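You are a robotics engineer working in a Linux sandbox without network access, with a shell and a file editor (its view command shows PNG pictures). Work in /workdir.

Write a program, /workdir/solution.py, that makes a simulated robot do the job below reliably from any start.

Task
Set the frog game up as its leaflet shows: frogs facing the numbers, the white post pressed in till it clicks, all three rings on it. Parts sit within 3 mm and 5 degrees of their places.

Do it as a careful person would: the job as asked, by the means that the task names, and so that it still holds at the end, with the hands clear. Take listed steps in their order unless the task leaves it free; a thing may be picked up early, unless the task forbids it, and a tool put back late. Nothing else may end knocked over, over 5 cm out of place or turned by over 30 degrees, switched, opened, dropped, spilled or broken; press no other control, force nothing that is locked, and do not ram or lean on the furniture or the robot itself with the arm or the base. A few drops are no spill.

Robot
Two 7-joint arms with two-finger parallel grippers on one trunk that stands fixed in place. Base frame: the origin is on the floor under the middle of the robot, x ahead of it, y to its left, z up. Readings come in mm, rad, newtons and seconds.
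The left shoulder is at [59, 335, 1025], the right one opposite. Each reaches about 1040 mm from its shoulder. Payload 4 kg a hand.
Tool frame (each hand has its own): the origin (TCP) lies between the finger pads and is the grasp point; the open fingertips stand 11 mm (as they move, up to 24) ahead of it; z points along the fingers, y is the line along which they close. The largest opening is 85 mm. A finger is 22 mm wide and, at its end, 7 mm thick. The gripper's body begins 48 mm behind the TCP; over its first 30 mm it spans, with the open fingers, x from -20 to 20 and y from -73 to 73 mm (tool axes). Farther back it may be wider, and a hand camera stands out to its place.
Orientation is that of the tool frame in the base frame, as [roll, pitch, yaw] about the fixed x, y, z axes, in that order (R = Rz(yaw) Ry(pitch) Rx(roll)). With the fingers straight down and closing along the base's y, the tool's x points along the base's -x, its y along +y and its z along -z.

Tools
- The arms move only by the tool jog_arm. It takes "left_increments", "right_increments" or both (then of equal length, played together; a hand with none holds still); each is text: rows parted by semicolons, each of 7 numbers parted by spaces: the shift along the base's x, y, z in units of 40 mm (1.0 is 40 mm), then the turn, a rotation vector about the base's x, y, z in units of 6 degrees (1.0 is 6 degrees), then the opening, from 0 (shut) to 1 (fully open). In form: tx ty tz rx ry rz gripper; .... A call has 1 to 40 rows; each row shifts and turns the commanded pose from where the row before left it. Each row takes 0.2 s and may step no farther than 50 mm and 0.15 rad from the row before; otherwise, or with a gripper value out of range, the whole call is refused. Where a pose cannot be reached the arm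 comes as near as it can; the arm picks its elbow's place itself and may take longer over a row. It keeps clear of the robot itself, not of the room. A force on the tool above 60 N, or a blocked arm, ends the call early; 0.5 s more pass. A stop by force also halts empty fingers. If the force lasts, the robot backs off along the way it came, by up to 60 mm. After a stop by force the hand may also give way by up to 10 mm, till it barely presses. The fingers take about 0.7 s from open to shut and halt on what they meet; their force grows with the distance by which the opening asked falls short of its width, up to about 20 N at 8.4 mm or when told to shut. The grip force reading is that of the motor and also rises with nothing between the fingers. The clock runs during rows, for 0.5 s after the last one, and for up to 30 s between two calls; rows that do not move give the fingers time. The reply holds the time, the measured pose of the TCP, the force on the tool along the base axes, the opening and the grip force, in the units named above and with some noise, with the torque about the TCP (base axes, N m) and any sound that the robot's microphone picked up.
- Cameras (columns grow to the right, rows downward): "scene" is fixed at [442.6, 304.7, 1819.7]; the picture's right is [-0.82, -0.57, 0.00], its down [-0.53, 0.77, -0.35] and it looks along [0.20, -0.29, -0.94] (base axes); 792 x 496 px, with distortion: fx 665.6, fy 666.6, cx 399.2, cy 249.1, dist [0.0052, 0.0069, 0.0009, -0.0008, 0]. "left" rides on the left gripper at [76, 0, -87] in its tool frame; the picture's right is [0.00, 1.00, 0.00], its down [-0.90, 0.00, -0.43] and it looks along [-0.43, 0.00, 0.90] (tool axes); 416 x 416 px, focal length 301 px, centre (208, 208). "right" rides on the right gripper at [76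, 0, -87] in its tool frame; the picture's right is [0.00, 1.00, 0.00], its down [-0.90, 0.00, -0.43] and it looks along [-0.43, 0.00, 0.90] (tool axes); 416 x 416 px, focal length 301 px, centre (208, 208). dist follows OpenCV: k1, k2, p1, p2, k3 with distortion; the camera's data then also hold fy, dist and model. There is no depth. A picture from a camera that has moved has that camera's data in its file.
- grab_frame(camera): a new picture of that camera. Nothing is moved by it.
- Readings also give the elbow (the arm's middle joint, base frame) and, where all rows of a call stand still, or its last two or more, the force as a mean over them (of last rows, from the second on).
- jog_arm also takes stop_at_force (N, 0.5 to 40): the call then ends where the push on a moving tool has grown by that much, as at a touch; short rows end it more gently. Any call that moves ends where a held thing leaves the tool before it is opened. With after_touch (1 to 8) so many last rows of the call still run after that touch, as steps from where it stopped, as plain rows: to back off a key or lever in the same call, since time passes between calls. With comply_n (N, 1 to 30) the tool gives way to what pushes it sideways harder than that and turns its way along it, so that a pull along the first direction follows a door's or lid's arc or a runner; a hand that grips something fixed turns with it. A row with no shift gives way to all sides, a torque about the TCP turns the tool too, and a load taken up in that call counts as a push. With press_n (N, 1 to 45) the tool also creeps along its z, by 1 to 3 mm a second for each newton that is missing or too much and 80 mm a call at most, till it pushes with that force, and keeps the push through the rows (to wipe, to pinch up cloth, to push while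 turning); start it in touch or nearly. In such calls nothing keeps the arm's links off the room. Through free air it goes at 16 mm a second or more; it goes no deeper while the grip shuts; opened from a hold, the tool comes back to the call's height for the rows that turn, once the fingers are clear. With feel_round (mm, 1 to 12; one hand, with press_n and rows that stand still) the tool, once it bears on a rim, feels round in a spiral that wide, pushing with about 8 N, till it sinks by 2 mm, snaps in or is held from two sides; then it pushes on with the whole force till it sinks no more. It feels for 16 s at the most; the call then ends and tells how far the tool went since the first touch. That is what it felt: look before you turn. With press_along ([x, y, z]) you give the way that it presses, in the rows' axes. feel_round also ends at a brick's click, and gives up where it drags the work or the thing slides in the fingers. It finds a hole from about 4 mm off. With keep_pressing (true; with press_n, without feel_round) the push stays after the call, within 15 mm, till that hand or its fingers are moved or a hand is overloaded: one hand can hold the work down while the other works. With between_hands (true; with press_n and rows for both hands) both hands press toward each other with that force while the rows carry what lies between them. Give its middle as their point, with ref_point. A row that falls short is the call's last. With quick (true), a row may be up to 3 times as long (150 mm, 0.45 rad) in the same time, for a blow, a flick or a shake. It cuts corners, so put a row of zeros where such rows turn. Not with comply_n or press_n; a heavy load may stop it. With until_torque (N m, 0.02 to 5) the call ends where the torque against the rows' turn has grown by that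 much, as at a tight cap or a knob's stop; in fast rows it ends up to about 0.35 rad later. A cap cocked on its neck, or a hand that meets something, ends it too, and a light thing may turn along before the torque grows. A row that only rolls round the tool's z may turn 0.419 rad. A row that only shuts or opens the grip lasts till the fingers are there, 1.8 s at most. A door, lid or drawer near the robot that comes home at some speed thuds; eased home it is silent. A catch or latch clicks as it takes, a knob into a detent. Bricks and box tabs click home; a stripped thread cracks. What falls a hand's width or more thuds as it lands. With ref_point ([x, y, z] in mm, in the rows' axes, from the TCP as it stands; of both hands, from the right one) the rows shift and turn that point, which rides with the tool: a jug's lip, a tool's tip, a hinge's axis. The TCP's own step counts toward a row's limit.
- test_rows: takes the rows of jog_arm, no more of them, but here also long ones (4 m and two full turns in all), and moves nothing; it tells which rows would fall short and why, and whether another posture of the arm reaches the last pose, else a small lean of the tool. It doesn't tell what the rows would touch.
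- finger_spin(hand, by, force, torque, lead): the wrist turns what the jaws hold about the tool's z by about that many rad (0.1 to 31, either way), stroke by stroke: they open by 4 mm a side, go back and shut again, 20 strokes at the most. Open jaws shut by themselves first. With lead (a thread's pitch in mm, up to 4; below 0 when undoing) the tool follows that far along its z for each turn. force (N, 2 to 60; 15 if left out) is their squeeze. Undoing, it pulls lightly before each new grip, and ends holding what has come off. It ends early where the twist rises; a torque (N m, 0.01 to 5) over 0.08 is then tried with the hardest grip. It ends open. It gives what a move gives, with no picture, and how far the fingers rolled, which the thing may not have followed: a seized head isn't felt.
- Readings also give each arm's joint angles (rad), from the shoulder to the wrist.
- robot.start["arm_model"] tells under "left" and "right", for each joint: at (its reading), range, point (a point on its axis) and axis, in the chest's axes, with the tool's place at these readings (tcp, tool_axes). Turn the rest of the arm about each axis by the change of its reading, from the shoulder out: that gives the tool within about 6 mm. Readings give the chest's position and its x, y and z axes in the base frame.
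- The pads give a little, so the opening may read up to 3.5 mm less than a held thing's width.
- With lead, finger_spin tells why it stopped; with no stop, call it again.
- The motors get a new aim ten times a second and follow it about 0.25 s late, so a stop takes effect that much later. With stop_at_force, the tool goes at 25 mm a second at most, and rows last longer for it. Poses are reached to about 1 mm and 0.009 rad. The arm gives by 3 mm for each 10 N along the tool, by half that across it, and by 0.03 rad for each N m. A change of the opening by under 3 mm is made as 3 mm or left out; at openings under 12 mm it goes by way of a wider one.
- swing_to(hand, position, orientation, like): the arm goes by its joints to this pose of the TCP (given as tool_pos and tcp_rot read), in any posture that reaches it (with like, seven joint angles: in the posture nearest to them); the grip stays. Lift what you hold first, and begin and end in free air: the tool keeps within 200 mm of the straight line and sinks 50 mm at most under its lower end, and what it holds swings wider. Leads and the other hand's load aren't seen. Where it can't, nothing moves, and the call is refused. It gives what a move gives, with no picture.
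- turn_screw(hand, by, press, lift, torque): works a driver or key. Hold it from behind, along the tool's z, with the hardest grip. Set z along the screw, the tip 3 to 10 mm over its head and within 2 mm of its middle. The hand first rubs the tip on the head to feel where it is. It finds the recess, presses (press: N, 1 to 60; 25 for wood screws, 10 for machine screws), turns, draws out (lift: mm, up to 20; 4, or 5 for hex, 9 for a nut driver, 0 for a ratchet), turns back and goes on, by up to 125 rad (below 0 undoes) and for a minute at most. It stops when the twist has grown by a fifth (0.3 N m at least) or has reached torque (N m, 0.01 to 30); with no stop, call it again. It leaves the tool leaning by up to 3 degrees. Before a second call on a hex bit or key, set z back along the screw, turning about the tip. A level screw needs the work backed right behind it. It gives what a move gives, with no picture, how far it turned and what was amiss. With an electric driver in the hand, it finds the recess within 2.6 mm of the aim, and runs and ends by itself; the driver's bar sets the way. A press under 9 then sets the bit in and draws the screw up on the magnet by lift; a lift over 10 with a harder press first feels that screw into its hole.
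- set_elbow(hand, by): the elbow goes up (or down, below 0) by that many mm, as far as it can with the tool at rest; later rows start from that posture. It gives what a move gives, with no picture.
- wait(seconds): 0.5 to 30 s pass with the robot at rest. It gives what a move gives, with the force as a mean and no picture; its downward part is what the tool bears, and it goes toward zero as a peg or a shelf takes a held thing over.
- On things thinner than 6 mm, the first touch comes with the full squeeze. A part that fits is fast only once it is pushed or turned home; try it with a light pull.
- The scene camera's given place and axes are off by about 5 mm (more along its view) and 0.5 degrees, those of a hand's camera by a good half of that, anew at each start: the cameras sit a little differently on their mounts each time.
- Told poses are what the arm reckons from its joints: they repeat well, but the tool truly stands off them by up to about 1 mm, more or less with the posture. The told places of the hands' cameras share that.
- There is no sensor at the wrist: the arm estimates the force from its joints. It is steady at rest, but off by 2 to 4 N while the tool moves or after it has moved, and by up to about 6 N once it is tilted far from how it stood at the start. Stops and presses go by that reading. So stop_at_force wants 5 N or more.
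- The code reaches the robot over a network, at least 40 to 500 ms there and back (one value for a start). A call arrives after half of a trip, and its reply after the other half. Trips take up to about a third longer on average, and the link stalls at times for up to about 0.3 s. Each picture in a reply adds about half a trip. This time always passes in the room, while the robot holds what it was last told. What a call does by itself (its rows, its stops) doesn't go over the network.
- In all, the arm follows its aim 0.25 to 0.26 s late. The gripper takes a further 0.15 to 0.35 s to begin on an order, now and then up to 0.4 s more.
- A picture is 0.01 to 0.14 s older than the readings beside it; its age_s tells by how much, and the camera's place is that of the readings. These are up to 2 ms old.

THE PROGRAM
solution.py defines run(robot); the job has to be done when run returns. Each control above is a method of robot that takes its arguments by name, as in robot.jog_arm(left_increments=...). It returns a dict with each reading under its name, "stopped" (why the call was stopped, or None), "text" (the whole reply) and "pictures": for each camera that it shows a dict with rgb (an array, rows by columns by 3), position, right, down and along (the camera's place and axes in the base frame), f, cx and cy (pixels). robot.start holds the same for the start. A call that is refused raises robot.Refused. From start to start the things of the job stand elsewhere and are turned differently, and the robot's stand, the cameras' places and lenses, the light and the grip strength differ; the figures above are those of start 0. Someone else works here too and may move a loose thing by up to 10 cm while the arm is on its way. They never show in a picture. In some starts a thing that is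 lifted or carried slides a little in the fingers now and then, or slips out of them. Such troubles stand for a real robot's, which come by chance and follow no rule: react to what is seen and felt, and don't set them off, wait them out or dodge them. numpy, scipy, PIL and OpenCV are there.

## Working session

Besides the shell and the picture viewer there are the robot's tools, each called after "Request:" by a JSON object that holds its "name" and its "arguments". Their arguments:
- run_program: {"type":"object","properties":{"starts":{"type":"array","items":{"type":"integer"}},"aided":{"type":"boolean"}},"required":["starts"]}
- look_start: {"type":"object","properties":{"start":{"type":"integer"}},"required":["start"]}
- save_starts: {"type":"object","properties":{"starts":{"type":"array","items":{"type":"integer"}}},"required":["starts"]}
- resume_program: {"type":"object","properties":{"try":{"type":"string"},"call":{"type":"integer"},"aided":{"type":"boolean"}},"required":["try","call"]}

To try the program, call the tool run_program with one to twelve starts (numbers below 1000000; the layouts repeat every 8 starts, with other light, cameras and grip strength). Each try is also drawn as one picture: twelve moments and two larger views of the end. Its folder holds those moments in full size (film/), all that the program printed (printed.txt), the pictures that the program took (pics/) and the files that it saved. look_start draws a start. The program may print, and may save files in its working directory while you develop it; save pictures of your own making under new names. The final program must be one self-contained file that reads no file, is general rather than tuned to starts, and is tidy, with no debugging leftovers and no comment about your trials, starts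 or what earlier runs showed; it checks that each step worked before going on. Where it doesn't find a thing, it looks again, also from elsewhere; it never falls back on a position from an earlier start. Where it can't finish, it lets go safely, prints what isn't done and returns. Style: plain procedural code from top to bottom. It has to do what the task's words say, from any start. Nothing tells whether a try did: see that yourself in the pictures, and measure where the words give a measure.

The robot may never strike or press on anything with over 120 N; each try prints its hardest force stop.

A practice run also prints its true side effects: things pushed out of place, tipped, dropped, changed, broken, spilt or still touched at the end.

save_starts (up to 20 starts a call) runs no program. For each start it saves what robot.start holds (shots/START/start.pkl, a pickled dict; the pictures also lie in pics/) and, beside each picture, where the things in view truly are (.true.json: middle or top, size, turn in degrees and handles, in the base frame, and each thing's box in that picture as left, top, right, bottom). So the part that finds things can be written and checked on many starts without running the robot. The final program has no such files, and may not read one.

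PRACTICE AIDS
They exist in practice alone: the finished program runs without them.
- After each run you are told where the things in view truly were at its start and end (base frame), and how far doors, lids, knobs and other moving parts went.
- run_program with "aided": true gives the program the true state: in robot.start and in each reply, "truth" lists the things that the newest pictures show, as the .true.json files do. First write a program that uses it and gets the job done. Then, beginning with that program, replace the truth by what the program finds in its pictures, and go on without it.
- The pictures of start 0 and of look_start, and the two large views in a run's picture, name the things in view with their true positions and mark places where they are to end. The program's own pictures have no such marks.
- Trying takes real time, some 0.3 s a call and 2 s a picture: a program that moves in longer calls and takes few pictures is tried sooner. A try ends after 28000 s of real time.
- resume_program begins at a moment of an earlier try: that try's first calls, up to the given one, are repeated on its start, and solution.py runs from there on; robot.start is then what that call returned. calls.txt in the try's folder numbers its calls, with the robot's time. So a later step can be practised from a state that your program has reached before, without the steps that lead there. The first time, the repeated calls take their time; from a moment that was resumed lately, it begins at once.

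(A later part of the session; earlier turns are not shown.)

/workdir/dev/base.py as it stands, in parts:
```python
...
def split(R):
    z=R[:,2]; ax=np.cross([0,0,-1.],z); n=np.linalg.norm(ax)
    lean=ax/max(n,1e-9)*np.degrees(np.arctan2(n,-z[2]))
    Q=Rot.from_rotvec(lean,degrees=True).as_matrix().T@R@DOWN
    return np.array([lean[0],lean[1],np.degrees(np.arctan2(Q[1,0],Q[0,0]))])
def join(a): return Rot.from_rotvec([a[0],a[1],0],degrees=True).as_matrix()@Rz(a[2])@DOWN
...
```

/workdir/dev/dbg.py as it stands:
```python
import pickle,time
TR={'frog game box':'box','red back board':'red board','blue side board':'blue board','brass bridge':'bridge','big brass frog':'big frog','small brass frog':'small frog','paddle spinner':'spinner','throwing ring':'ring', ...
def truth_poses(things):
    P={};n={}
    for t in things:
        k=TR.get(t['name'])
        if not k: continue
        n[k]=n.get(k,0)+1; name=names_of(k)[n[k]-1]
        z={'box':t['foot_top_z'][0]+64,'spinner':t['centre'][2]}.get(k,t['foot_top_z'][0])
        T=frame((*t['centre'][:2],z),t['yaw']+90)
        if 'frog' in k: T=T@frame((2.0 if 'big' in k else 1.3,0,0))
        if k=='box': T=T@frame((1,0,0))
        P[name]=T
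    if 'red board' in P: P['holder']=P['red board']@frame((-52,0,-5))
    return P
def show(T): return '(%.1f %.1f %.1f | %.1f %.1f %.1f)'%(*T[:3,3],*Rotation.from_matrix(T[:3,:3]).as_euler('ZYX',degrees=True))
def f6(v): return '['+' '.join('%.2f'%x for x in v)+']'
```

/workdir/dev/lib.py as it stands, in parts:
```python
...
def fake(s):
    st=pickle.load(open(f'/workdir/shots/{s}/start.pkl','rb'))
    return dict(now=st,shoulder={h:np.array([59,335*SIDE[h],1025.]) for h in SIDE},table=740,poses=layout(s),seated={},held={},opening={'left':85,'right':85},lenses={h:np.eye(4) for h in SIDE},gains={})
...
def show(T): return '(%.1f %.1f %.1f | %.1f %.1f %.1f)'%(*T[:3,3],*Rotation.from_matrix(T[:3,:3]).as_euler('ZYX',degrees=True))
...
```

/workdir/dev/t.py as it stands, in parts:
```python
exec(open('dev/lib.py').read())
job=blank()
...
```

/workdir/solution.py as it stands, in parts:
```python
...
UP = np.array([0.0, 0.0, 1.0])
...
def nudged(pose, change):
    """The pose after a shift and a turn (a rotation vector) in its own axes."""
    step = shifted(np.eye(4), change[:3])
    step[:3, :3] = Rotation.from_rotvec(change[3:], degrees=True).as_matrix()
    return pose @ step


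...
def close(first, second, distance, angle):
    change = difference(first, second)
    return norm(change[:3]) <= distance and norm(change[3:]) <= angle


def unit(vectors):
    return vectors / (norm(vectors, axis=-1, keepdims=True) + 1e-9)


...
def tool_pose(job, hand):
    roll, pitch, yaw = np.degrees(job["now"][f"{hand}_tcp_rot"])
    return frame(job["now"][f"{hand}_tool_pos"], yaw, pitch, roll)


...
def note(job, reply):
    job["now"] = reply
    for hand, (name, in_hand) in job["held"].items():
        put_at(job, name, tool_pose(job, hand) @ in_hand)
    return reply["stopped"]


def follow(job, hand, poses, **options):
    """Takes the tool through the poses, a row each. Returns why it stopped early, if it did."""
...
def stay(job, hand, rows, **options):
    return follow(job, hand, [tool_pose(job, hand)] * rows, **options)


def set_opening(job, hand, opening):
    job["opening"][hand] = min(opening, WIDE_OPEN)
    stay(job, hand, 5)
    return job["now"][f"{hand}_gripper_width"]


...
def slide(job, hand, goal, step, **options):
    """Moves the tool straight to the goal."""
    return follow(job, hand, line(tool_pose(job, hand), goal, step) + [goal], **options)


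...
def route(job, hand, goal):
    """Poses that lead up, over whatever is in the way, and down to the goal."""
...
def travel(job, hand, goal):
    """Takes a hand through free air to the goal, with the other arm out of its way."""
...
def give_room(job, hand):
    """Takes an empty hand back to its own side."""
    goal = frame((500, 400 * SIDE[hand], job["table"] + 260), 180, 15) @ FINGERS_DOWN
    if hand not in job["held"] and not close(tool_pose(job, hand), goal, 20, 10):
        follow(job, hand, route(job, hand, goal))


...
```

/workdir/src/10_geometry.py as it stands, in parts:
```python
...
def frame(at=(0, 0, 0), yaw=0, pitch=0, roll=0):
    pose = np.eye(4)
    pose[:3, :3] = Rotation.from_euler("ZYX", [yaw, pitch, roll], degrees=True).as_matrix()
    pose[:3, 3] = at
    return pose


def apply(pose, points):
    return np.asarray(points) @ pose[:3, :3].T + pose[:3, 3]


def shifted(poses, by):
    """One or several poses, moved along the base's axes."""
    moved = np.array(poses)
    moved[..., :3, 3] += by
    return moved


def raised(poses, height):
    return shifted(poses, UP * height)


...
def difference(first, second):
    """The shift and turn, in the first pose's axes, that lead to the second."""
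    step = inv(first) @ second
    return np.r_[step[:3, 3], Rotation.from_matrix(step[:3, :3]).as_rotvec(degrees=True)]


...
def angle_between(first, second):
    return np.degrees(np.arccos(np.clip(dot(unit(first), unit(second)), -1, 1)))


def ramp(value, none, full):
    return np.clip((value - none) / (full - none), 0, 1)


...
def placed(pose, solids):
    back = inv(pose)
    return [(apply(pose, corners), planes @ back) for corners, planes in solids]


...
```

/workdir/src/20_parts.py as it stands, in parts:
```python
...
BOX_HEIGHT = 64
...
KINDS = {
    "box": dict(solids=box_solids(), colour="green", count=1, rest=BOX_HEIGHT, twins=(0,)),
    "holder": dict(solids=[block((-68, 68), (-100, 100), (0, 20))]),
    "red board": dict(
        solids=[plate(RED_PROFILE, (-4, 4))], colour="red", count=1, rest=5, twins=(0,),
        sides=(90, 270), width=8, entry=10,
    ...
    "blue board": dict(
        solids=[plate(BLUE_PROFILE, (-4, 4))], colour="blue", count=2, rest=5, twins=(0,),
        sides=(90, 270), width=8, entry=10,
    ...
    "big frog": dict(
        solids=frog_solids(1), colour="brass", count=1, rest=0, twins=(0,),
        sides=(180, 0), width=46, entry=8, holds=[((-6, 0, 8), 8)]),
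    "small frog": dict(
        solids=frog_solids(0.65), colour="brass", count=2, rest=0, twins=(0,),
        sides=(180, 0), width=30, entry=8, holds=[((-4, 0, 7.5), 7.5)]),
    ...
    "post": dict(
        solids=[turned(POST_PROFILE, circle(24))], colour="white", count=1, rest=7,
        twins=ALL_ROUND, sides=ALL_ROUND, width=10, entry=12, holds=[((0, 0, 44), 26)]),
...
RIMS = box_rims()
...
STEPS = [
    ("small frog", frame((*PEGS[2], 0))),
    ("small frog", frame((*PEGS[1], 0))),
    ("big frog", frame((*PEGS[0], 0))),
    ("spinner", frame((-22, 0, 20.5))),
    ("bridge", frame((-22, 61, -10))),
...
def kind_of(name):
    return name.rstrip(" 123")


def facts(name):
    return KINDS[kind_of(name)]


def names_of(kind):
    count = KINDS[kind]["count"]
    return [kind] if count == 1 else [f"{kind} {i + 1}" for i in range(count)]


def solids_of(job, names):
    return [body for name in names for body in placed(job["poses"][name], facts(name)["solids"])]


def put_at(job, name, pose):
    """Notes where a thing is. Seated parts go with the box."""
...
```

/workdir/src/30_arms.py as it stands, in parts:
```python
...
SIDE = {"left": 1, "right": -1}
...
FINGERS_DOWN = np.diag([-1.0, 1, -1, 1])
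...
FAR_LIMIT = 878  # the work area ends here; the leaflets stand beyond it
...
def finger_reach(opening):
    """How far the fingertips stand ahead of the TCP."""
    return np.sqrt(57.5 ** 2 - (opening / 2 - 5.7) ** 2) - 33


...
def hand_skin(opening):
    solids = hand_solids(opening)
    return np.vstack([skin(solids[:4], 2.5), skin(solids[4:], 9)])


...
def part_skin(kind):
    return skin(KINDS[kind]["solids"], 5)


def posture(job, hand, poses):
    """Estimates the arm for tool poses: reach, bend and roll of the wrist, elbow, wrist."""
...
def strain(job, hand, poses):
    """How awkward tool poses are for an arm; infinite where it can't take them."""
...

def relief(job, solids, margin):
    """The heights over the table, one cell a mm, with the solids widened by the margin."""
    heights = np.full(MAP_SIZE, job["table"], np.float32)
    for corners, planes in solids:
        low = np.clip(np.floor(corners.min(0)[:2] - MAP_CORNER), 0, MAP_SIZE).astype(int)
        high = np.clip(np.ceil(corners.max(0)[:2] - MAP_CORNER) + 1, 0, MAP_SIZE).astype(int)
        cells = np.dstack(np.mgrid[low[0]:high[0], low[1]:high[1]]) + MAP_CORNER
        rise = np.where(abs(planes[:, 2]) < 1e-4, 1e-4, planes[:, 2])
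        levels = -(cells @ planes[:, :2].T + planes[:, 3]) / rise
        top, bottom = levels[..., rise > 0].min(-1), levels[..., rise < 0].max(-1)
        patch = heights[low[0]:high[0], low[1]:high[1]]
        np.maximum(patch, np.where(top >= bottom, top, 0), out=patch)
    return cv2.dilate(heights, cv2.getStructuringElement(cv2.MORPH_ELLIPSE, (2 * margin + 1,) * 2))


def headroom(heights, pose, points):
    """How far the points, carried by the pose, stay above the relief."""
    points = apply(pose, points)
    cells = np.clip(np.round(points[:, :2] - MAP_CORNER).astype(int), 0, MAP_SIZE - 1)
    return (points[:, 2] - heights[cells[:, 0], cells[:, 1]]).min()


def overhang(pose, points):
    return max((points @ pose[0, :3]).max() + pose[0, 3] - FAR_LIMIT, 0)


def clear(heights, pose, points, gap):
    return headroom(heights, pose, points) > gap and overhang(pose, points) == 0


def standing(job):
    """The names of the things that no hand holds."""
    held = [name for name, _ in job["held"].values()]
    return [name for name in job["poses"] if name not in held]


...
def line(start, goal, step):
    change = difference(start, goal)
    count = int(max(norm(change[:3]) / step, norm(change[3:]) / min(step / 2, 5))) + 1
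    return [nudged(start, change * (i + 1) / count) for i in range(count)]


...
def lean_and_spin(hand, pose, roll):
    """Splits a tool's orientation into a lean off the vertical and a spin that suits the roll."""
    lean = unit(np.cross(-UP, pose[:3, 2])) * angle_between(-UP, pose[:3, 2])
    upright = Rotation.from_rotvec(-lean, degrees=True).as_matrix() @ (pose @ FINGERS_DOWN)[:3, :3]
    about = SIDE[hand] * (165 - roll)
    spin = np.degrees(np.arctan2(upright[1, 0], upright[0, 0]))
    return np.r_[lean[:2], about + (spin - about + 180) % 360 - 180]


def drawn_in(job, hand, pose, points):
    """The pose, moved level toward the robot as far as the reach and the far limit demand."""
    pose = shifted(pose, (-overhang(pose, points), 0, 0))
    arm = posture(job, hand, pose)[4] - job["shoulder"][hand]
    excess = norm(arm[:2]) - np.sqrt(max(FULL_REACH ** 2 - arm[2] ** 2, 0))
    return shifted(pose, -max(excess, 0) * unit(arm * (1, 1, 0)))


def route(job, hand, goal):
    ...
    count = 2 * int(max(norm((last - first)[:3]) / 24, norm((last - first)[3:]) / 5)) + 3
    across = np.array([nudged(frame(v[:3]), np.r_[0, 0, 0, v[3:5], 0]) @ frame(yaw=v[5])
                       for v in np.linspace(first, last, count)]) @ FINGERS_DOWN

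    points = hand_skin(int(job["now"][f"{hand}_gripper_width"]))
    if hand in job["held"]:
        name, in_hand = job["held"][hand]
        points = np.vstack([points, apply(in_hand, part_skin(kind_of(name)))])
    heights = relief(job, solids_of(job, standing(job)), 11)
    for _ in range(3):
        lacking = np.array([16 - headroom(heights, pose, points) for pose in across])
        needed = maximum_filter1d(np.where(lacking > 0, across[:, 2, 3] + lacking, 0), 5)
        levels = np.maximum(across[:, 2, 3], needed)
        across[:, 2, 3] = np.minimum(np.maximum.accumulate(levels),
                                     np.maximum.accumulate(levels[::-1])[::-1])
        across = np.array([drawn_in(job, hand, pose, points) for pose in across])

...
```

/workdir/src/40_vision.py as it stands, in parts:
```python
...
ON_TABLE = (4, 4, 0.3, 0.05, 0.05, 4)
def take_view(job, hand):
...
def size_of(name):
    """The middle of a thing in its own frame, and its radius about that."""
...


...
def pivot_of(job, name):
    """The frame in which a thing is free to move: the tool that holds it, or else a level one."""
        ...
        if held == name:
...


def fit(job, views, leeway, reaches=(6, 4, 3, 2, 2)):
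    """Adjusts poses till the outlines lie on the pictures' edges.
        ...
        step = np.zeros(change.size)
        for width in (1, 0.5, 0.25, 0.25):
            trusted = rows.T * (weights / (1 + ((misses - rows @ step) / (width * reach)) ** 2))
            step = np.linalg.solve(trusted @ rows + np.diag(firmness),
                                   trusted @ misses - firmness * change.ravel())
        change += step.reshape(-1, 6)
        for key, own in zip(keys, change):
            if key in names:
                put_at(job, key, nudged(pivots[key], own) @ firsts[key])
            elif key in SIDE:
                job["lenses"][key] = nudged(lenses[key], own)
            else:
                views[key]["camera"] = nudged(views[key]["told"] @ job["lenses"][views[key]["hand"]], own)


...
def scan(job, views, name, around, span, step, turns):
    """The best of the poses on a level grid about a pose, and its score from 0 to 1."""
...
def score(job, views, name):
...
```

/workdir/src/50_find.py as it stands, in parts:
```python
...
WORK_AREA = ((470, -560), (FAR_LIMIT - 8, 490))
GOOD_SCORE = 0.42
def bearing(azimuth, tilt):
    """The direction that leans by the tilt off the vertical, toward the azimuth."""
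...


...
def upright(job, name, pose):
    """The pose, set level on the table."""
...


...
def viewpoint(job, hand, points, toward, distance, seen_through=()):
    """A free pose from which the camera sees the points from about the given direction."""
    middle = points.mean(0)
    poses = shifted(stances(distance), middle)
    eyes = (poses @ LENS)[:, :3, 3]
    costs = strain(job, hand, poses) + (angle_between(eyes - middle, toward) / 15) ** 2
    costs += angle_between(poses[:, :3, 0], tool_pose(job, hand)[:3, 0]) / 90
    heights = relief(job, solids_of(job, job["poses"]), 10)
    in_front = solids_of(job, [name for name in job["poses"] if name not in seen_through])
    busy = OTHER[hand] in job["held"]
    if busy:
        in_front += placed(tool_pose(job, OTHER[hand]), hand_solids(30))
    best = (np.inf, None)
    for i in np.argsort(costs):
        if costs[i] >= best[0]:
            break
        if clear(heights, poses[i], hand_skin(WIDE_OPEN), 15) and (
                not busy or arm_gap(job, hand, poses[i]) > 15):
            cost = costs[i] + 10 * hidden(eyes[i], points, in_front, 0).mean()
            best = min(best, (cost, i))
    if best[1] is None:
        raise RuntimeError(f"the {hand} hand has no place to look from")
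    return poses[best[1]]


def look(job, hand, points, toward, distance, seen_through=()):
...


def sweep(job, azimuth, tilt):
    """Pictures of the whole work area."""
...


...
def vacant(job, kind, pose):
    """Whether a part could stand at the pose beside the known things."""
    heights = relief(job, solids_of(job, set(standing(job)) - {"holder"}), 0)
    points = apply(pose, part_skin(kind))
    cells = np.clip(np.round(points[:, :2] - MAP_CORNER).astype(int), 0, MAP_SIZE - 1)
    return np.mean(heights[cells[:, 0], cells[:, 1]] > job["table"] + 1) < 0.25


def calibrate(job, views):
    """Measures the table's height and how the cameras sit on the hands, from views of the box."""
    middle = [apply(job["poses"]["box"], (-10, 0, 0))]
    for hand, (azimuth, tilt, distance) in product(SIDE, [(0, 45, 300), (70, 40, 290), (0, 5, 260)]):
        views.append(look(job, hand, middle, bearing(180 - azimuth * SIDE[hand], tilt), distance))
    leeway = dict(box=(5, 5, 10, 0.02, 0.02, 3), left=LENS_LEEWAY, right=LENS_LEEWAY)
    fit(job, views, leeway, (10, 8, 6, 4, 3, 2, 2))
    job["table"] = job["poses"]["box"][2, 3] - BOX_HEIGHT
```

```bash
cd /workdir && python3 - <<'E'
s=open('src/30_arms.py').read()
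s=s.replace("about = SIDE[hand] * (165 - roll)","about = SIDE[hand] * (180 - roll)")
s=s.replace("""def overhang(pose, points):
    return max((points @ pose[0, :3]).max() + pose[0, 3] - FAR_LIMIT, 0)
""","""def overhang(job, pose, points):
    \"\"\"How far the points reach in among the leaflets; the game's own, on the left, leans back.\"\"\"
    x, y, z = apply(pose, points).T
    return max((x - 0.5 * (z - job["table"]) * ramp(y, 10, 40)).max() - FAR_LIMIT, 0)
""")
s=s.replace("""def clear(heights, pose, points, gap):
    return headroom(heights, pose, points) > gap and overhang(pose, points) == 0""","""def clear(job, heights, pose, points, gap):
    return headroom(heights, pose, points) > gap and overhang(job, pose, points) == 0""")
s=s.replace("-overhang(pose, points)","-overhang(job, pose, points)")
open('src/30_arms.py','w').write(s)
s=open('src/50_find.py').read()
s=s.replace("clear(heights,","clear(job, heights,")
open('src/50_find.py','w').write(s)
E
cat > src/60_plan.py <<'E'
# ---------------------------------------------------------------- planning

REGRIP_COST = 4


@lru_cache(None)
def grips_for(kind):
    """Tool poses in the part's frame at which the shut fingers hold it, and their costs."""
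    part = KINDS[kind]
    grips, costs = [], []
    for side, lean, (spot, room) in product(part["sides"], range(-20, 66, 5), part["holds"]):
        sine, cosine = abs(np.sin(np.radians(lean))), np.cos(np.radians(lean))
        inside_edge = min(11, 0.45 * (room - 1.5) / (sine + 1e-6))
        inside_tip = min(14, (room - 1.5 - inside_edge * sine) / cosine)
        offset = (np.sign(lean) * (11 - inside_edge), 0, inside_tip - finger_reach(part["width"]))
        grips.append(frame(spot, side, lean) @ FINGERS_DOWN @ frame(offset))
        costs.append(((lean - 25) / 25) ** 2 + (spot[1] / 40) ** 2
                     + 3 * ("frog" in kind and side == 0))
    return np.array(grips), np.array(costs)


def grip_options(job, name, start, goal):
    """Hand, grip, end pose of the part and cost of all ways that are in reach, cheapest first."""
    grips, costs = grips_for(kind_of(name))
    picks = start @ grips
    options = []
    for hand in SIDE:
        taking = costs + strain(job, hand, raised(picks, 20))
        taking += ramp(-SIDE[hand] * picks[:, 1, 3], 0, 200)
        for twin in facts(name)["twins"]:
            end = goal @ frame(yaw=twin)
            total = taking + strain(job, hand, raised(end @ grips, 25))
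            total += angle_between(picks[:, :3, 0], (end @ grips)[:, :3, 0]) / 120
            options += [(hand, grips[i], end, total[i]) for i in np.flatnonzero(total < np.inf)]
    return sorted(options, key=lambda option: option[3])


def least_cost(job, name, start, goal):
    """A quick estimate for choose_grip that leaves obstacles out."""
    options = grip_options(job, name, start, goal)
    return options[0][3] if options else np.inf


def choose_grip(job, name, start, goal):
    """The best way to bring a part from the start to the goal with the hand clear at both ends."""
    best = dict(cost=np.inf)
    options = grip_options(job, name, start, goal)
    if not options:
        return best
    width, solids = int(facts(name)["width"]), facts(name)["solids"]
    around = relief(job, solids_of(job, set(standing(job)) - {name}))
    tight = widened(np.maximum(around, relief(job, placed(start, solids) + placed(goal, solids))), 2)
    roomy = widened(around, 7)
    for hand, grip, end, cost in options:
        if cost >= best["cost"]:
            break
        pick, put = start @ grip, end @ grip
        play = next((p for p in (16, 11, 7) if clear(job, tight, pick, hand_skin(width + p), 0.5)), 0)
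        if not play or not clear(job, tight, put, hand_skin(width + 7), 0.5):
            continue
        cost += (16 - play) / 5
        for pose in (pick, put):
            cost += 1.5 * ramp(headroom(roomy, pose, hand_skin(width + 7)), 0, -8)
        if cost < best["cost"]:
            best = dict(name=name, hand=hand, grip=grip, end=end, opening=width + play, cost=cost)
    return best


def true_cost(job, name, start, goal):
    return choose_grip(job, name, start, goal)["cost"]


def loose(job, kind):
    return [name for name in names_of(kind) if name in job["poses"] and name not in job["seated"]]


def effort(job, box, steps, cost_of):
    """What the steps would cost with the box at this pose."""
    job = dict(job, poses=dict(job["poses"]), seated=dict(job["seated"]))
    total = 0
    for kind, seat in steps:
        put_at(job, "box", box)
        if kind in ("post", "ring") or not loose(job, kind):
            continue
        cost, name = min((cost_of(job, name, job["poses"][name], box @ seat), name)
                         for name in loose(job, kind))
        if cost > 2 + REGRIP_COST:
            cost = min(cost, cost_of(job, name, box @ seat, box @ seat) + 2 + REGRIP_COST)
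        total += min(cost, 50)
        job["seated"][name] = seat
    return total


def best_box_place(job, steps):
    """Where to slide the box, not far from its first place, so that the seats come in reach."""
    box = job["poses"]["box"]
    others = set(job["poses"]) - {"box"} - set(job["seated"])
    heights = widened(relief(job, solids_of(job, others)), 12)
    rim = RIMS[0] * (1.0, 1.0, 0) + (0, 0, 3 - BOX_HEIGHT)
    places = [box]
    for back, aside, turn in product((0, 22, 33, 44), range(-30, 31, 15), range(-27, 28, 6)):
        place = shifted(job["first place"], (-back, aside, 0)) @ frame(yaw=turn)
        if np.hypot(back, aside) < 47 and all(
                clear(job, heights, pose, rim, 0) for pose in line(box, place, 12)[1:]):
            places.append(place)

    def total(place, cost_of):
        change = abs(difference(box, place))
        moving = change.any() * 1.5 + norm(change[:2]) / 60 + change[5] / 30
        return effort(job, place, steps, cost_of) + moving

    places.sort(key=lambda place: total(place, least_cost))
    return min([box] + places[:10], key=lambda place: total(place, true_cost))


def stopover(job, name, goal):
    """The best free place on the table to set a part down and take it anew for the goal."""
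    start = job["poses"][name]
    heights = widened(relief(job, solids_of(job, set(job["poses"]) - {name})), 20)
    places = [upright(job, name, frame((x, y, 0), yaw)) for x, y, yaw in product(
        range(530, 800, 40), range(-360, 361, 45), range(0, 360 // len(facts(name)["twins"]), 30))]
    places = [place for place in places if clear(job, heights, place, part_skin(kind_of(name)), -1)
              and apply(place, part_skin(kind_of(name)))[:, 0].min() > WORK_AREA[0][0] + 25]

    def total(place, cost_of):
        return cost_of(job, name, start, place) + cost_of(job, name, place, goal)

    places.sort(key=lambda place: total(place, least_cost))
    return min(places[:25], key=lambda place: total(place, true_cost))
E
python3 - <<'E'
s=open('/workdir/src/30_arms.py').read()
s=s.replace('''def relief(job, solids, margin):
    """The heights over the table, one cell a mm, with the solids widened by the margin."""''','''def relief(job, solids):
    """The heights of the table and the solids on it, one cell a mm."""''')
s=s.replace('''    return cv2.dilate(heights, cv2.getStructuringElement(cv2.MORPH_ELLIPSE, (2 * margin + 1,) * 2))''','''    return heights


def widened(heights, margin):
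    return cv2.dilate(heights, cv2.getStructuringElement(cv2.MORPH_ELLIPSE, (2 * margin + 1,) * 2))''')
s=s.replace("relief(job, solids_of(job, standing(job)), 11)","widened(relief(job, solids_of(job, standing(job))), 11)")
open('/workdir/src/30_arms.py','w').write(s)
s=open('/workdir/src/50_find.py').read()
s=s.replace('relief(job, solids_of(job, job["poses"]), 10)','widened(relief(job, solids_of(job, job["poses"])), 10)').replace('- {"holder"}), 0)','- {"holder"}))')
open('/workdir/src/50_find.py','w').write(s)
E
cat > dev/p1.py <<'E'
exec(open('dev/lib.py').read())
cv2.setNumThreads(1)
for s in map(int,sys.argv[1:]):
    job=fake(s); t0=time.time(); B=job['first place']=job['poses']['box']
    N=best_box_place(job,STEPS); print('layout',s,show(B),'->',show(N),round(time.time()-t0)); put_at(job,'box',N)
    for i,(kind,seat) in enumerate(STEPS[:9]):
        goal=N@seat
        g=min((choose_grip(job,n,job['poses'][n],goal) for n in loose(job,kind)),key=lambda g:g['cost']); name=g.get('name',loose(job,kind)[0])
        def pr(g,start):
            if 'grip' not in g: print('  ',name,'NONE'); return
            G=g['grip']; h=g['hand']; lean=np.degrees(np.arcsin(G[2,0]))
            print('  %-13s %-5s cost %.1f lean %3.0f y %.0f open %d'%(name,h,g['cost'],lean,G[1,3],g['opening']-facts(name)['width']),np.round(posture(job,h,start@G)[:3]),np.round(posture(job,h,g['end']@G)[:3]))
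        if g['cost']>3: pr(g,job['poses'][name])
        if g['cost']>7:
            t0=time.time(); S=stopover(job,name,goal); print('   via',show(S),round(time.time()-t0)); pr(choose_grip(job,name,job['poses'][name],S),job['poses'][name]); pr(choose_grip(job,name,S,goal),S)
        job['seated'][name]=seat; put_at(job,'box',N)
E
timeout 560 python3 dev/p1.py 0 1 2 3 > /tmp/o1 & timeout 560 python3 dev/p1.py 4 5 6 7 > /tmp/o2; wait; cat /tmp/o1 /tmp/o2
```

```text
layout 0 (740.0 -9.9 804.0 | 5.0 0.0 0.0) -> (707.0 -24.9 804.0 | -16.0 0.0 0.0) 6
  big frog      left  cost 3.2 lean  55 y 0 open 16 [517.  47. -41.] [528.  26. -11.]
layout 1 (719.9 -13.6 804.0 | 21.0 0.0 0.0) -> (697.9 -13.6 804.0 | 12.0 0.0 0.0) 6
layout 2 (740.0 -3.9 804.0 | 7.0 0.0 0.0) -> (696.0 -3.9 804.0 | -20.0 0.0 0.0) 8
  big frog      left  cost 4.1 lean  50 y 0 open 16 [433.  36.  -7.] [519.  18.  -6.]
  red board     right cost 3.3 lean  35 y -6 open 16 [723.  92.  72.] [685.  60.  41.]
layout 3 (741.0 -11.1 804.0 | -5.0 0.0 0.0) -> (697.0 -26.1 804.0 | -26.0 0.0 0.0) 8
  small frog 2  left  cost 6.4 lean  50 y 0 open 7 [426.  35.  12.] [531.  12.   4.]
  big frog      left  cost 3.5 lean  55 y 0 open 16 [523.  52. -52.] [512.  23.  -1.]
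layout 4 (738.0 -10.0 804.0 | 1.0 0.0 0.0) -> (694.0 -25.0 804.0 | -20.0 0.0 0.0) 7
  big frog      left  cost 4.9 lean  55 y 0 open 16 [412.  46.  12.] [513.  26.  -7.]
layout 5 (746.0 -20.7 804.0 | 17.0 0.0 0.0) -> (746.0 -20.7 804.0 | 17.0 0.0 0.0) 7
  red board     left  cost 3.3 lean  55 y 39 open 16 [684.  32.  22.] [692.  61.  38.]
layout 6 (739.9 -32.7 804.0 | 20.0 0.0 0.0) -> (739.9 -32.7 804.0 | 20.0 0.0 0.0) 8
  big frog      left  cost 4.2 lean  55 y 0 open 16 [433.  42.  14.] [648.  53. -36.]
   bridge 2 NONE
   via (530.0 0.0 740.0 | 0.0 0.0 0.0) 3
  bridge 2      right cost 0.4 lean  25 y -4 open 16 [471.  28.  57.] [513.  35.  60.]
  bridge 2      left  cost 0.8 lean  30 y 5 open 16 [503.  35.  62.] [692.  54.  34.]
   red board NONE
   via (610.0 90.0 745.0 | -30.0 0.0 0.0) 3
  red board     right cost 0.1 lean  30 y -5 open 16 [671.  63.  54.] [560.  28.  24.]
  red board     left  cost 1.8 lean  50 y 23 open 16 [682.  93.  86.] [687.  56.  37.]
  blue board 2  right cost 5.4 lean  15 y 3 open 16 [ 715.   92. -119.] [705.  68.  -7.]
   blue board 1 NONE
   via (650.0 -225.0 745.0 | 0.0 0.0 0.0) 3
  blue board 1  right cost 0.5 lean  25 y -4 open 16 [636.  52.  55.] [595.  57.  81.]
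  blue board 1  right cost 1.2 lean  30 y 5 open 16 [652.  79. -95.] [609.  30.   6.]
layout 7 (769.0 -8.0 804.0 | -1.0 0.0 0.0) -> (736.0 -38.0 804.0 | -22.0 0.0 0.0) 6
  big frog      left  cost 3.4 lean  50 y 0 open 16 [494.  32. -18.] [570.  12.  -4.]
   red board NONE
   via (610.0 -360.0 745.0 | 0.0 0.0 0.0) 3
  red board     right cost 1.9 lean  30 y 5 open 16 [710.  85. -65.] [576.  68. -87.]
  red board     right cost 1.2 lean  45 y -7 open 16 [608.  78.  92.] [685.  58.  40.]
```

```bash
cd /workdir && python3 - <<'E'
s=open('src/20_parts.py').read()
s=s.replace('count=1, rest=5,','count=1, rest=0,').replace('count=2, rest=5,','count=2, rest=0,').replace('count=1, rest=7,','count=1, rest=0,')
open('src/20_parts.py','w').write(s)
s=open('src/40_vision.py').read()
s=s.replace('''                put_at(job, key, nudged(pivots[key], own) @ firsts[key])
''','''                put_at(job, key, nudged(pivots[key], own) @ firsts[key])
''')
s=s.replace('''                views[key]["camera"] = nudged(views[key]["told"] @ job["lenses"][views[key]["hand"]], own)
''','''                view = views[key]
                view["camera"] = nudged(view["told"] @ job["lenses"][view["hand"]], own)
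    for hand, (name, _) in job["held"].items():
        job["held"][hand] = (name, inv(tool_pose(job, hand)) @ job["poses"][name])
''')
open('src/40_vision.py','w').write(s)
s=open('src/50_find.py').read()
s=s.replace('''    for hand, (azimuth, tilt, distance) in product(SIDE, [(0, 45, 300), (70, 40, 290), (0, 5, 260)]):
        views.append(look(job, hand, middle, bearing(180 - azimuth * SIDE[hand], tilt), distance))
''','''    for hand, (azimuth, tilt, distance) in product(SIDE, [(0, 45, 280), (80, 45, 260), (0, 5, 230)]):
        views.append(look(job, hand, middle, bearing(180 - azimuth * SIDE[hand], tilt), distance))
''')
open('src/50_find.py','w').write(s)
E
cat > src/70_handle.py <<'E'
# ---------------------------------------------------------------- handling parts

IN_HAND = (2.5, 0.3, 2.5, 0.4, 3, 0.4)
BOX_LEEWAY = (1.5, 1.5, 1, 0.15, 0.15, 0.5)
DOWNWARD = [0, 0, -1]


def confirm(job, views, name):
    """Measures a standing thing anew, or forgets it if it is no longer there."""
    put_at(job, name, scan(job, views, name, job["poses"][name], 4, 1, (-3, 0, 3))[1])
    fit(job, views, {name: ON_TABLE}, (4, 3, 2, 2))
    if score(job, views, name) < GOOD_SCORE:
        raise RuntimeError(f"the {name} is not where it was")


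def take(job, way):
    name, hand = way["name"], way["hand"]
    pick = job["poses"][name] @ way["grip"]
    top = max(corners[:, 2].max() for corners, _ in solids_of(job, [name]))
    job["opening"][hand] = way["opening"]
    travel(job, hand, raised(pick, max(top + 35 - pick[2, 3], 55)))
    confirm(job, [take_view(job, hand)], name)
    pick = job["poses"][name] @ way["grip"]
    slide(job, hand, raised(pick, tool_pose(job, hand)[2, 3] - pick[2, 3]), 5)
    if slide(job, hand, raised(pick, 4), 5, stop_at_force=12) or slide(job, hand, pick, 2):
        raise RuntimeError(f"the fingers met something on their way to the {name}")
    if abs(set_opening(job, hand, 0) - facts(name)["width"] + 1) > 3:
        raise RuntimeError(f"the fingers missed the {name}")
    off = difference(pick, tool_pose(job, hand)) * (1, 0, 1, 0, 1, 0)
    job["held"][hand] = (name, inv(nudged(way["grip"], off)))
    slide(job, hand, raised(tool_pose(job, hand), 22), 4)


def carrying(job, hand, pose):
    """The tool pose that brings the held part to the pose."""
    return pose @ inv(job["held"][hand][1])


def line_up(job, hand, seat):
    """Brings the held part just over its seat, by what the hand's camera shows of both."""
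    name = job["held"][hand][0]
    entry = facts(name)["entry"]

    def over(height):
        return carrying(job, hand, raised(job["poses"]["box"] @ seat, entry + height))

    put_at(job, "box", upright(job, "box", job["poses"]["box"]))
    travel(job, hand, over(14))
    for heights in ((10, 7, 5), (3.5, 2, 1)):
        views = [take_view(job, hand)]
        fit(job, views, {name: IN_HAND, "box": BOX_LEEWAY})
        for height in heights:
            slide(job, hand, over(height), 2)


def height_over(job, name, seat):
    return (job["poses"][name] - job["poses"]["box"] @ seat)[2, 3]


def press_home(job, hand, seat):
    name = job["held"][hand][0]
    stay(job, hand, 3, press_n=8, press_along=DOWNWARD)
    if height_over(job, name, seat) > 4:
        stay(job, hand, 3, press_n=12, press_along=DOWNWARD, feel_round=2.5)


def release(job, hand):
    name, _ = job["held"].pop(hand)
    set_opening(job, hand, facts(name)["width"] + 7)
    slide(job, hand, raised(tool_pose(job, hand), 30), 5)


def drag_box(job, place):
    """Slides the box by the web between two of its front holes."""
    box = job["poses"]["box"]
    ways = []
    for hand, y, lean in product(SIDE, (24, -24), (10, 0)):
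        grip = frame((-68, y, -8), 180, lean) @ FINGERS_DOWN @ frame((0, 0, -finger_reach(30)))
        ways.append((strain(job, hand, np.array([box, place]) @ grip).sum(), len(ways), hand, grip))
    _, _, hand, grip = min(ways)
    job["opening"][hand] = 41
    travel(job, hand, raised(box @ grip, 70))
    confirm(job, [take_view(job, hand)], "box")
    box = job["poses"]["box"]
    slide(job, hand, raised(box @ grip, 20), 10)
    if slide(job, hand, box @ grip, 4, stop_at_force=10) or not 12 < set_opening(job, hand, 0) < 22:
        raise RuntimeError("the fingers missed the holes of the box")
    follow(job, hand, [pose @ grip for pose in line(box, place, 3) + [place]])
    put_at(job, "box", upright(job, "box", tool_pose(job, hand) @ inv(grip)))
    set_opening(job, hand, 38)
    slide(job, hand, raised(tool_pose(job, hand), 40), 5)
    views = [look(job, hand, [apply(place, (0, 0, 0))], bearing(180, 15), 280)]
    put_at(job, "box", scan(job, views, "box", job["poses"]["box"], 10, 2, range(-8, 9))[1])
    confirm(job, views, "box")
E
cat >> dev/dbg.py <<'E'
LOG=[]; DBG={}
def slim(job): return pickle.loads(pickle.dumps({k:({a:b for a,b in v.items() if a not in('pictures','truth','text')} if k=='now' else v) for k,v in job.items() if k!='robot'}))
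class Spy:
    def __init__(s,robot): s.r=robot; s.n=0; s.truth={}; s.k=0; s.tag=''
    def __getattr__(s,n):
        f=getattr(s.r,n)
        if not callable(f) or n=='Refused': return f
        def g(**kw):
            s.n+=1; r=f(**kw); job=DBG.get('job')
            if n=='grab_frame':
                for t in r.get('truth') or []: s.truth[(t['name'],*t['centre'])]=t
                pickle.dump((kw['camera'],r['pictures'][kw['camera']],slim(job),r.get('truth')),open('v%03d.pkl'%s.n,'wb'))
            elif n!='jog_arm' or 'press_n' in kw or r['stopped'] or 'sound' in r['text'] or 'heard' in r['text']:
                h=kw.get('hand') or ('left' if 'left_increments' in kw else 'right')
                extra=[l for l in r['text'].split('\n') if not l.startswith(('left','right','chest','t:'))]
                print('    #%d'%s.n,n,{k:v for k,v in kw.items() if 'incre' not in k and k!='press_along'},r.get(h+'_ft_force'),r.get(h+'_gripper_width'),extra)
            return r
        return g
def wrap(name,after):
    f=globals()[name]
    def g(*a,**k):
        before=slim(a[0]) if isinstance(a[0],dict) else None
        r=f(*a,**k); after(before,r,*a,**k); return r
    globals()[name]=g
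def _fit(b,r,job,views,leeway,*a):
    out=[]
    for n in leeway:
        if n in SIDE: out.append(n+f6(difference(np.eye(4),job['lenses'][n])))
        else:
            P=pivot_of(job,n); out.append('%s %.2f %s'%(n,score(job,views,n),f6(difference(b['poses'][n],job['poses'][n]))))
    print('  #%d fit'%job['robot'].n,'; '.join(out))
def _follow(b,r,job,hand,poses,**k):
    if hand in job['held'] and 'seat' in DBG:
        n=job['held'][hand][0]; d=difference(job['poses']['box']@DBG['seat'],job['poses'][n])
        if norm(d[:3])<facts(n)['entry']+4.5: print('    #%d off seat'%job['robot'].n,f6(d),job['now'][hand+'_ft_force'])
def _travel(b,r,job,hand,goal):
    q=np.degrees(job['now'][hand+'_joint angles']); p=posture(job,hand,goal); e=norm(p[3]-job['now'][hand+'_elbow'])
    if e>90 or abs(q[4]+q[6]-p[2])>40: print('  #%d odd posture'%job['robot'].n,hand,q.round(),np.round(p[:3]),round(e))
def _line_up(job,hand,seat,f=line_up): DBG['seat']=seat; return f(job,hand,seat)
line_up=_line_up
wrap('fit',_fit); wrap('follow',_follow); wrap('travel',_travel)
def new_job(robot):
    DBG['job']=job=dict(robot=Spy(robot),now=robot.start,shoulder={h:np.array([59,335*SIDE[h],1025.]) for h in SIDE},table=740,poses={},seated={},held={},opening={'left':85,'right':85},lenses={h:np.eye(4) for h in SIDE},gains={})
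    return job
E
cat > dev/e8.py <<'E'
def run(robot):
    job=new_job(robot)
    views=sweep(job,0,25)
    job['poses']=truth_poses(job['robot'].truth.values())
    calibrate(job,views)
    job['first place']=job['poses']['box']
    place=best_box_place(job,STEPS); print('box to',show(place))
    if not close(place,job['poses']['box'],2,1): drag_box(job,place)
    for kind,seat in STEPS:
        goal=job['poses']['box']@seat
        way=min((choose_grip(job,n,job['poses'][n],goal) for n in loose(job,kind)),key=lambda g:g['cost'])
        name,hand=way['name'],way['hand']; print('==',name,hand,round(way['cost'],1),'t',job['now']['t'],'call',job['robot'].n)
        seat=inv(job['poses']['box'])@way['end']; DBG.pop('seat',0)
        take(job,way); line_up(job,hand,seat); press_home(job,hand,seat)
        if kind=='post': stay(job,hand,4,press_n=30,press_along=DOWNWARD)
        release(job,hand); job['seated'][name]=seat; put_at(job,'box',job['poses']['box'])
        v=[look(job,hand,[apply(job['poses'][name],size_of(name)[0])],bearing(180-30*SIDE[hand],40),220,[name])]
        fit(job,v,{'box':BOX_LEEWAY}); fit(job,v,{name:(2,2,3,1,1,2)})
    print('\n'*12)
E
cat src/*.py dev/dbg.py dev/e8.py > solution.py
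```

```text
(no output)
```

Request:
{"name": "run_program", "arguments": {"starts": [0], "aided": true}}

```text
start 0: the program crashed; ended at 116 s after 34 calls; force stops 0; side effects: none; picture: runs/011_start0/film.png
truly, at the start (base frame, mm): frog game box middle [739.0, -10.0, 786.0], turned -85.0 degrees; red back board middle [719.0, -281.0, 804.0], turned -86.0 degrees; blue side board middle [666.0, -265.0, 791.0], turned -86.0 degrees; brass bridge middle [539.0, -161.0, 761.0], turned -116.0 degrees; blue side board middle [614.0, -269.0, 791.0], turned -86.0 degrees; brass bridge middle [673.0, -435.0, 761.0], turned -55.0 degrees; big brass frog middle [755.0, 268.0, 772.0], turned -59.0 degrees; small brass frog middle [746.0, 349.0, 763.0], turned -65.0 degrees; small brass frog middle [744.0, 158.0, 763.0], turned -100.0 degrees; paddle spinner middle [553.0, 141.0, 755.0], turned -110.0 degrees; throwing ring middle [686.0, 356.0, 744.0], turned -78.0 degrees; throwing ring middle [659.0, 258.0, 744.0], turned -94.0 degrees; throwing ring middle [589.0, 54.0, 744.0], turned -71.0 degrees; white ring post middle [633.0, -367.0, 775.0], turned -86.0 degrees; board holder middle [667.0, -285.0, 750.0], turned -86.0 degrees
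truly, at the end (base frame, mm): frog game box middle [739.0, -10.0, 786.0], turned -85.0 degrees; red back board middle [719.0, -281.0, 804.0], turned -86.0 degrees; blue side board middle [666.0, -265.0, 791.0], turned -86.0 degrees; brass bridge middle [539.0, -161.0, 761.0], turned -116.0 degrees; blue side board middle [614.0, -269.0, 791.0], turned -86.0 degrees; brass bridge middle [673.0, -435.0, 761.0], turned -55.0 degrees; big brass frog middle [755.0, 268.0, 772.0], turned -59.0 degrees; small brass frog middle [746.0, 349.0, 763.0], turned -65.0 degrees; small brass frog middle [744.0, 158.0, 763.0], turned -100.0 degrees; paddle spinner middle [553.0, 141.0, 755.0], turned -110.0 degrees; throwing ring middle [686.0, 356.0, 744.0], turned -78.0 degrees; throwing ring middle [659.0, 258.0, 744.0], turned -94.0 degrees; throwing ring middle [589.0, 54.0, 744.0], turned -71.0 degrees; white ring post middle [633.0, -367.0, 775.0], turned -86.0 degrees; brass roof knob middle [640.0, -540.0, 752.0], turned -90.0 degrees; board holder middle [667.0, -285.0, 750.0], turned -86.0 degrees
  #18 odd posture left [  93.   63.   62.  101.   21.   14. -118.] [488.  56. -73.] 240
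  #22 odd posture left [  58.   54.   59.   68.  134.  -58. -174.] [621.  50. -15.] 166
  #25 odd posture right [  95.   65.   67.  105.    4.   10. -102.] [469.  56. -73.] 273
  #27 odd posture right [-37.  83. -90.  83.  56.  43. -21.] [544.  50.  -3.] 316
  #29 odd posture right [  6.  57. -60.  68.  67.  67. -61.] [611.  48. -19.] 156
  #30 fit box 0.76 [-0.43 0.07 0.20 0.00 0.00 0.45]; left[-1.59 0.38 2.37 0.15 0.00 0.00]; right[-0.93 -0.57 -0.44 0.10 0.12 0.02]
box to (706.6 -39.9 804.2 | -15.6 0.0 0.0)
Traceback (most recent call last):
  File "solution.py", line 1267, in run
    if not close(place,job['poses']['box'],2,1): drag_box(job,place)
                                                 ~~~~~~~~^^^^^^^^^^^
  File "solution.py", line 1186, in drag_box
    travel(job, hand, raised(box @ grip, 70))
    ~~~~~~^^^^^^^^^^^^^^^^^^^^^^^^^^^^^^^^^^^
  File "solution.py", line 1238, in g
    r=f(*a,**k); after(before,r,*a,**k); return r
  File "solution.py", line 512, in travel
    raise RuntimeError(f"the {hand} hand did not get through ({stopped})")
RuntimeError: the left hand did not get through (None)
```

```bash
cd /workdir && cat > dev/e9.py <<'E'
def natural(job,hand,pose):
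    _,_,roll,elbow,wrist=posture(job,hand,pose)
    upper,fore=elbow-job['shoulder'][hand],wrist-elbow
    arm=wrist-job['shoulder'][hand]
    dip=np.degrees(np.arctan2(pose[:3,2]@unit(arm*(1,1,0)),pose[2,2]))%360-angle_between(UP,fore)
    return np.radians([-SIDE[hand]*np.degrees(np.arctan2(arm[1],arm[0])),angle_between(UP,upper),0,angle_between(upper,fore),0,dip,roll])
def run(robot):
    job=new_job(robot)
    give_room(job,'right'); give_room(job,'left')
    def q(h): return np.degrees(job['now'][h+'_joint angles']).round()
    def swing(h,G):
        t=job['now']['t']; L=natural(job,h,G)
        try: note(job,robot.swing_to(hand=h,position=G[:3,3].tolist(),orientation=Rotation.from_matrix(G[:3,:3]).as_euler('xyz').tolist(),like=L.tolist()))
        except robot.Refused as e: print('refused',e); return
        print('swing',np.degrees(L).round(),q(h),f6(difference(G,tool_pose(job,h))),round(job['now']['t']-t,1),[l for l in job['now']['text'].split('\n') if not l.startswith(('left','right','chest','t:'))])
    def jog(h,G):
        t=job['now']['t']; follow(job,h,route(job,h,G)); print('  jog',np.degrees(natural(job,h,G)).round(),q(h),f6(difference(G,tool_pose(job,h))),round(job['now']['t']-t,1))
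    h='left'
    Gs=[frame((560,-18,950),-160,61,15),frame((685,126,950),120,52,9),frame((675,-19,955),-159,21,4),frame((740,260,950),211,50),frame((750,-40,950),164,50),frame((710,250,950),167,55),frame((740,0,950),160,55),frame((560,140,950),160,15),frame((690,-10,950),165,15)]
    for G in Gs: swing(h,G@FINGERS_DOWN)
    for a,b in ((3,4),(5,6),(7,8)):
        swing(h,Gs[a]@FINGERS_DOWN); jog(h,raised(Gs[a]@FINGERS_DOWN,-80)); jog(h,Gs[b]@FINGERS_DOWN)
    jog(h,Gs[0]@FINGERS_DOWN)
    note(job,robot.set_elbow(hand=h,by=150)); print('elbow',q(h))
    swing(h,frame((500,400,1000),180,15)@FINGERS_DOWN)
E
cat src/*.py dev/dbg.py dev/e9.py > solution.py
```

```text
(no output)
```

Request:
{"name": "run_program", "arguments": {"starts": [0]}}

```text
start 0: the program ran to its end; ended at 101 s after 25 calls; force stops 0; side effects: none; picture: runs/012_start0/film.png
truly, at the start (base frame, mm): frog game box middle [739.0, -10.0, 786.0], turned -85.0 degrees; red back board middle [719.0, -281.0, 804.0], turned -86.0 degrees; blue side board middle [666.0, -265.0, 791.0], turned -86.0 degrees; brass bridge middle [539.0, -161.0, 761.0], turned -116.0 degrees; blue side board middle [614.0, -269.0, 791.0], turned -86.0 degrees; brass bridge middle [673.0, -435.0, 761.0], turned -55.0 degrees; big brass frog middle [755.0, 268.0, 772.0], turned -59.0 degrees; small brass frog middle [746.0, 349.0, 763.0], turned -65.0 degrees; small brass frog middle [744.0, 158.0, 763.0], turned -100.0 degrees; paddle spinner middle [553.0, 141.0, 755.0], turned -110.0 degrees; throwing ring middle [686.0, 356.0, 744.0], turned -78.0 degrees; throwing ring middle [659.0, 258.0, 744.0], turned -94.0 degrees; throwing ring middle [589.0, 54.0, 744.0], turned -71.0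 degrees; white ring post middle [633.0, -367.0, 775.0], turned -86.0 degrees; board holder middle [667.0, -285.0, 750.0], turned -86.0 degrees
truly, at the end (base frame, mm): frog game box middle [739.0, -10.0, 786.0], turned -85.0 degrees; red back board middle [719.0, -281.0, 804.0], turned -86.0 degrees; blue side board middle [666.0, -265.0, 791.0], turned -86.0 degrees; brass bridge middle [539.0, -161.0, 761.0], turned -116.0 degrees; blue side board middle [614.0, -269.0, 791.0], turned -86.0 degrees; brass bridge middle [673.0, -435.0, 761.0], turned -55.0 degrees; big brass frog middle [755.0, 268.0, 772.0], turned -59.0 degrees; small brass frog middle [746.0, 349.0, 763.0], turned -65.0 degrees; small brass frog middle [744.0, 158.0, 763.0], turned -100.0 degrees; paddle spinner middle [553.0, 141.0, 755.0], turned -110.0 degrees; throwing ring middle [686.0, 356.0, 744.0], turned -78.0 degrees; throwing ring middle [659.0, 258.0, 744.0], turned -94.0 degrees; throwing ring middle [589.0, 54.0, 744.0], turned -71.0 degrees; white ring post middle [633.0, -367.0, 775.0], turned -86.0 degrees; brass roof knob middle [640.0, -540.0, 752.0], turned -90.0 degrees; board holder middle [667.0, -285.0, 750.0], turned -86.0 degrees
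refused it found no way there; nothing moved
swing [-2. 45.  0. 82.  0. 34. 44.] [-25.  52. -43.  81. -26.  40.  84.] [-0.31 -0.36 -0.13 -0.08 -0.20 -0.04] 4.7 []
swing [ 36.  49.   0.  51.   0.  65. -43.] [ 41.  48.  12.  53.   6.  64. -56.] [-0.07 0.09 0.09 -0.17 -0.10 0.18] 8.0 []
swing [ 22.  40.   0.  89.   0.  16. -33.] [ 45.  45.  40.  90.  30.  23. -79.] [0.13 0.26 -0.31 0.11 -0.10 -0.11] 3.0 []
swing [34. 45.  0. 79.  0.  8. -8.] [ 44.  45.  19.  81.  13.   8. -32.] [-0.42 -0.26 0.12 -0.00 0.08 -0.27] 3.4 []
swing [  4.  32.   0. 113.   0. -19.   9.] [ -6.  32. -13. 112.   8. -19.   3.] [0.32 0.24 -0.41 -0.10 -0.11 0.00] 3.1 []
swing [29. 41.  0. 92.  0. -7. -3.] [ 36.  41.  12.  93. -10.  -8.  -0.] [-0.16 -0.06 -0.05 0.05 0.18 -0.10] 3.0 []
swing [21. 26.  0. 94.  0. 46. -0.] [22. 25.  2. 94. -1. 45. -0.] [0.21 -0.35 -0.46 0.14 0.01 -0.17] 3.5 []
swing [ 30.  52.   0.  45.   0.  69. -10.] [ 32.  51.   5.  47.  -0.  68. -14.] [-0.39 -0.24 0.41 0.01 0.01 0.29] 3.0 []
swing [ 22.  40.   0.  89.   0.  16. -33.] [ 48.  46.  46.  90.  18.  21. -69.] [0.48 -0.84 -0.20 0.14 -0.21 -0.15] 3.6 []
  jog [ 22.  48.   0.  91.   0.   5. -37.] [ 49.  56.  48.  93.  16.  12. -74.] [-0.11 0.84 0.65 -0.19 0.13 0.33] 2.7
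  jog [34. 45.  0. 79.  0.  8. -8.] [ 43.  45.  17.  81.  25.   9. -44.] [-0.22 -0.18 -0.42 0.28 0.08 -0.27] 4.6
swing [  4.  32.   0. 113.   0. -19.   9.] [ -6.  32. -13. 112.   8. -18.   3.] [0.08 0.00 -0.06 -0.01 -0.17 0.07] 3.4 []
  jog [  4.  42.   0. 115.   0. -31.  10.] [ -4.  43. -10. 115.   7. -32.   5.] [-0.31 0.26 -0.09 -0.01 0.29 0.07] 2.7
  jog [29. 41.  0. 92.  0. -7. -3.] [ 34.  41.   9.  93. -20.  -8.  11.] [0.12 -0.03 -0.35 -0.06 -0.11 -0.10] 4.4
swing [21. 26.  0. 94.  0. 46. -0.] [21. 25.  1. 94. -1. 45. -0.] [0.17 -0.03 -0.27 -0.30 0.07 -0.06] 3.5 []
  jog [ 21.  33.   0. 100.   0.  33.  -0.] [ 22.  32.   1. 100.   0.  33.  -1.] [-0.43 0.17 -0.22 0.32 -0.22 0.22] 2.8
  jog [ 30.  52.   0.  45.   0.  69. -10.] [ 32.  51.   5.  46.  -0.  68. -14.] [0.53 0.42 0.87 -0.05 -0.10 0.07] 3.7
  jog [ 58.  38.   0. 109.   0.  -9. -52.] [  95.   51.   59.  111.   78.   12. -148.] [0.69 -0.11 -0.45 -0.08 0.16 -0.30] 5.7
elbow [  71.   38.   19.  110.   95.   41. -153.]
swing [-10.  12.   0. 105.   0.  49.   9.] [-13.  12.  -3. 105.  -3.  49.  12.] [-0.02 0.20 -0.32 -0.00 0.07 -0.11] 9.2 []
```

```bash
cd /workdir && cat runs/012_start0/printed.txt | cut -c1-220 | head -8
```

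```text
refused it found no way there; nothing moved
swing [-2. 45.  0. 82.  0. 34. 44.] [-25.  52. -43.  81. -26.  40.  84.] [-0.31 -0.36 -0.13 -0.08 -0.20 -0.04] 4.7 []
swing [ 36.  49.   0.  51.   0.  65. -43.] [ 41.  48.  12.  53.   6.  64. -56.] [-0.07 0.09 0.09 -0.17 -0.10 0.18] 8.0 []
swing [ 22.  40.   0.  89.   0.  16. -33.] [ 45.  45.  40.  90.  30.  23. -79.] [0.13 0.26 -0.31 0.11 -0.10 -0.11] 3.0 []
swing [34. 45.  0. 79.  0.  8. -8.] [ 44.  45.  19.  81.  13.   8. -32.] [-0.42 -0.26 0.12 -0.00 0.08 -0.27] 3.4 []
swing [  4.  32.   0. 113.   0. -19.   9.] [ -6.  32. -13. 112.   8. -19.   3.] [0.32 0.24 -0.41 -0.10 -0.11 0.00] 3.1 []
swing [29. 41.  0. 92.  0. -7. -3.] [ 36.  41.  12.  93. -10.  -8.  -0.] [-0.16 -0.06 -0.05 0.05 0.18 -0.10] 3.0 []
swing [21. 26.  0. 94.  0. 46. -0.] [22. 25.  2. 94. -1. 45. -0.] [0.21 -0.35 -0.46 0.14 0.01 -0.17] 3.5 []
```

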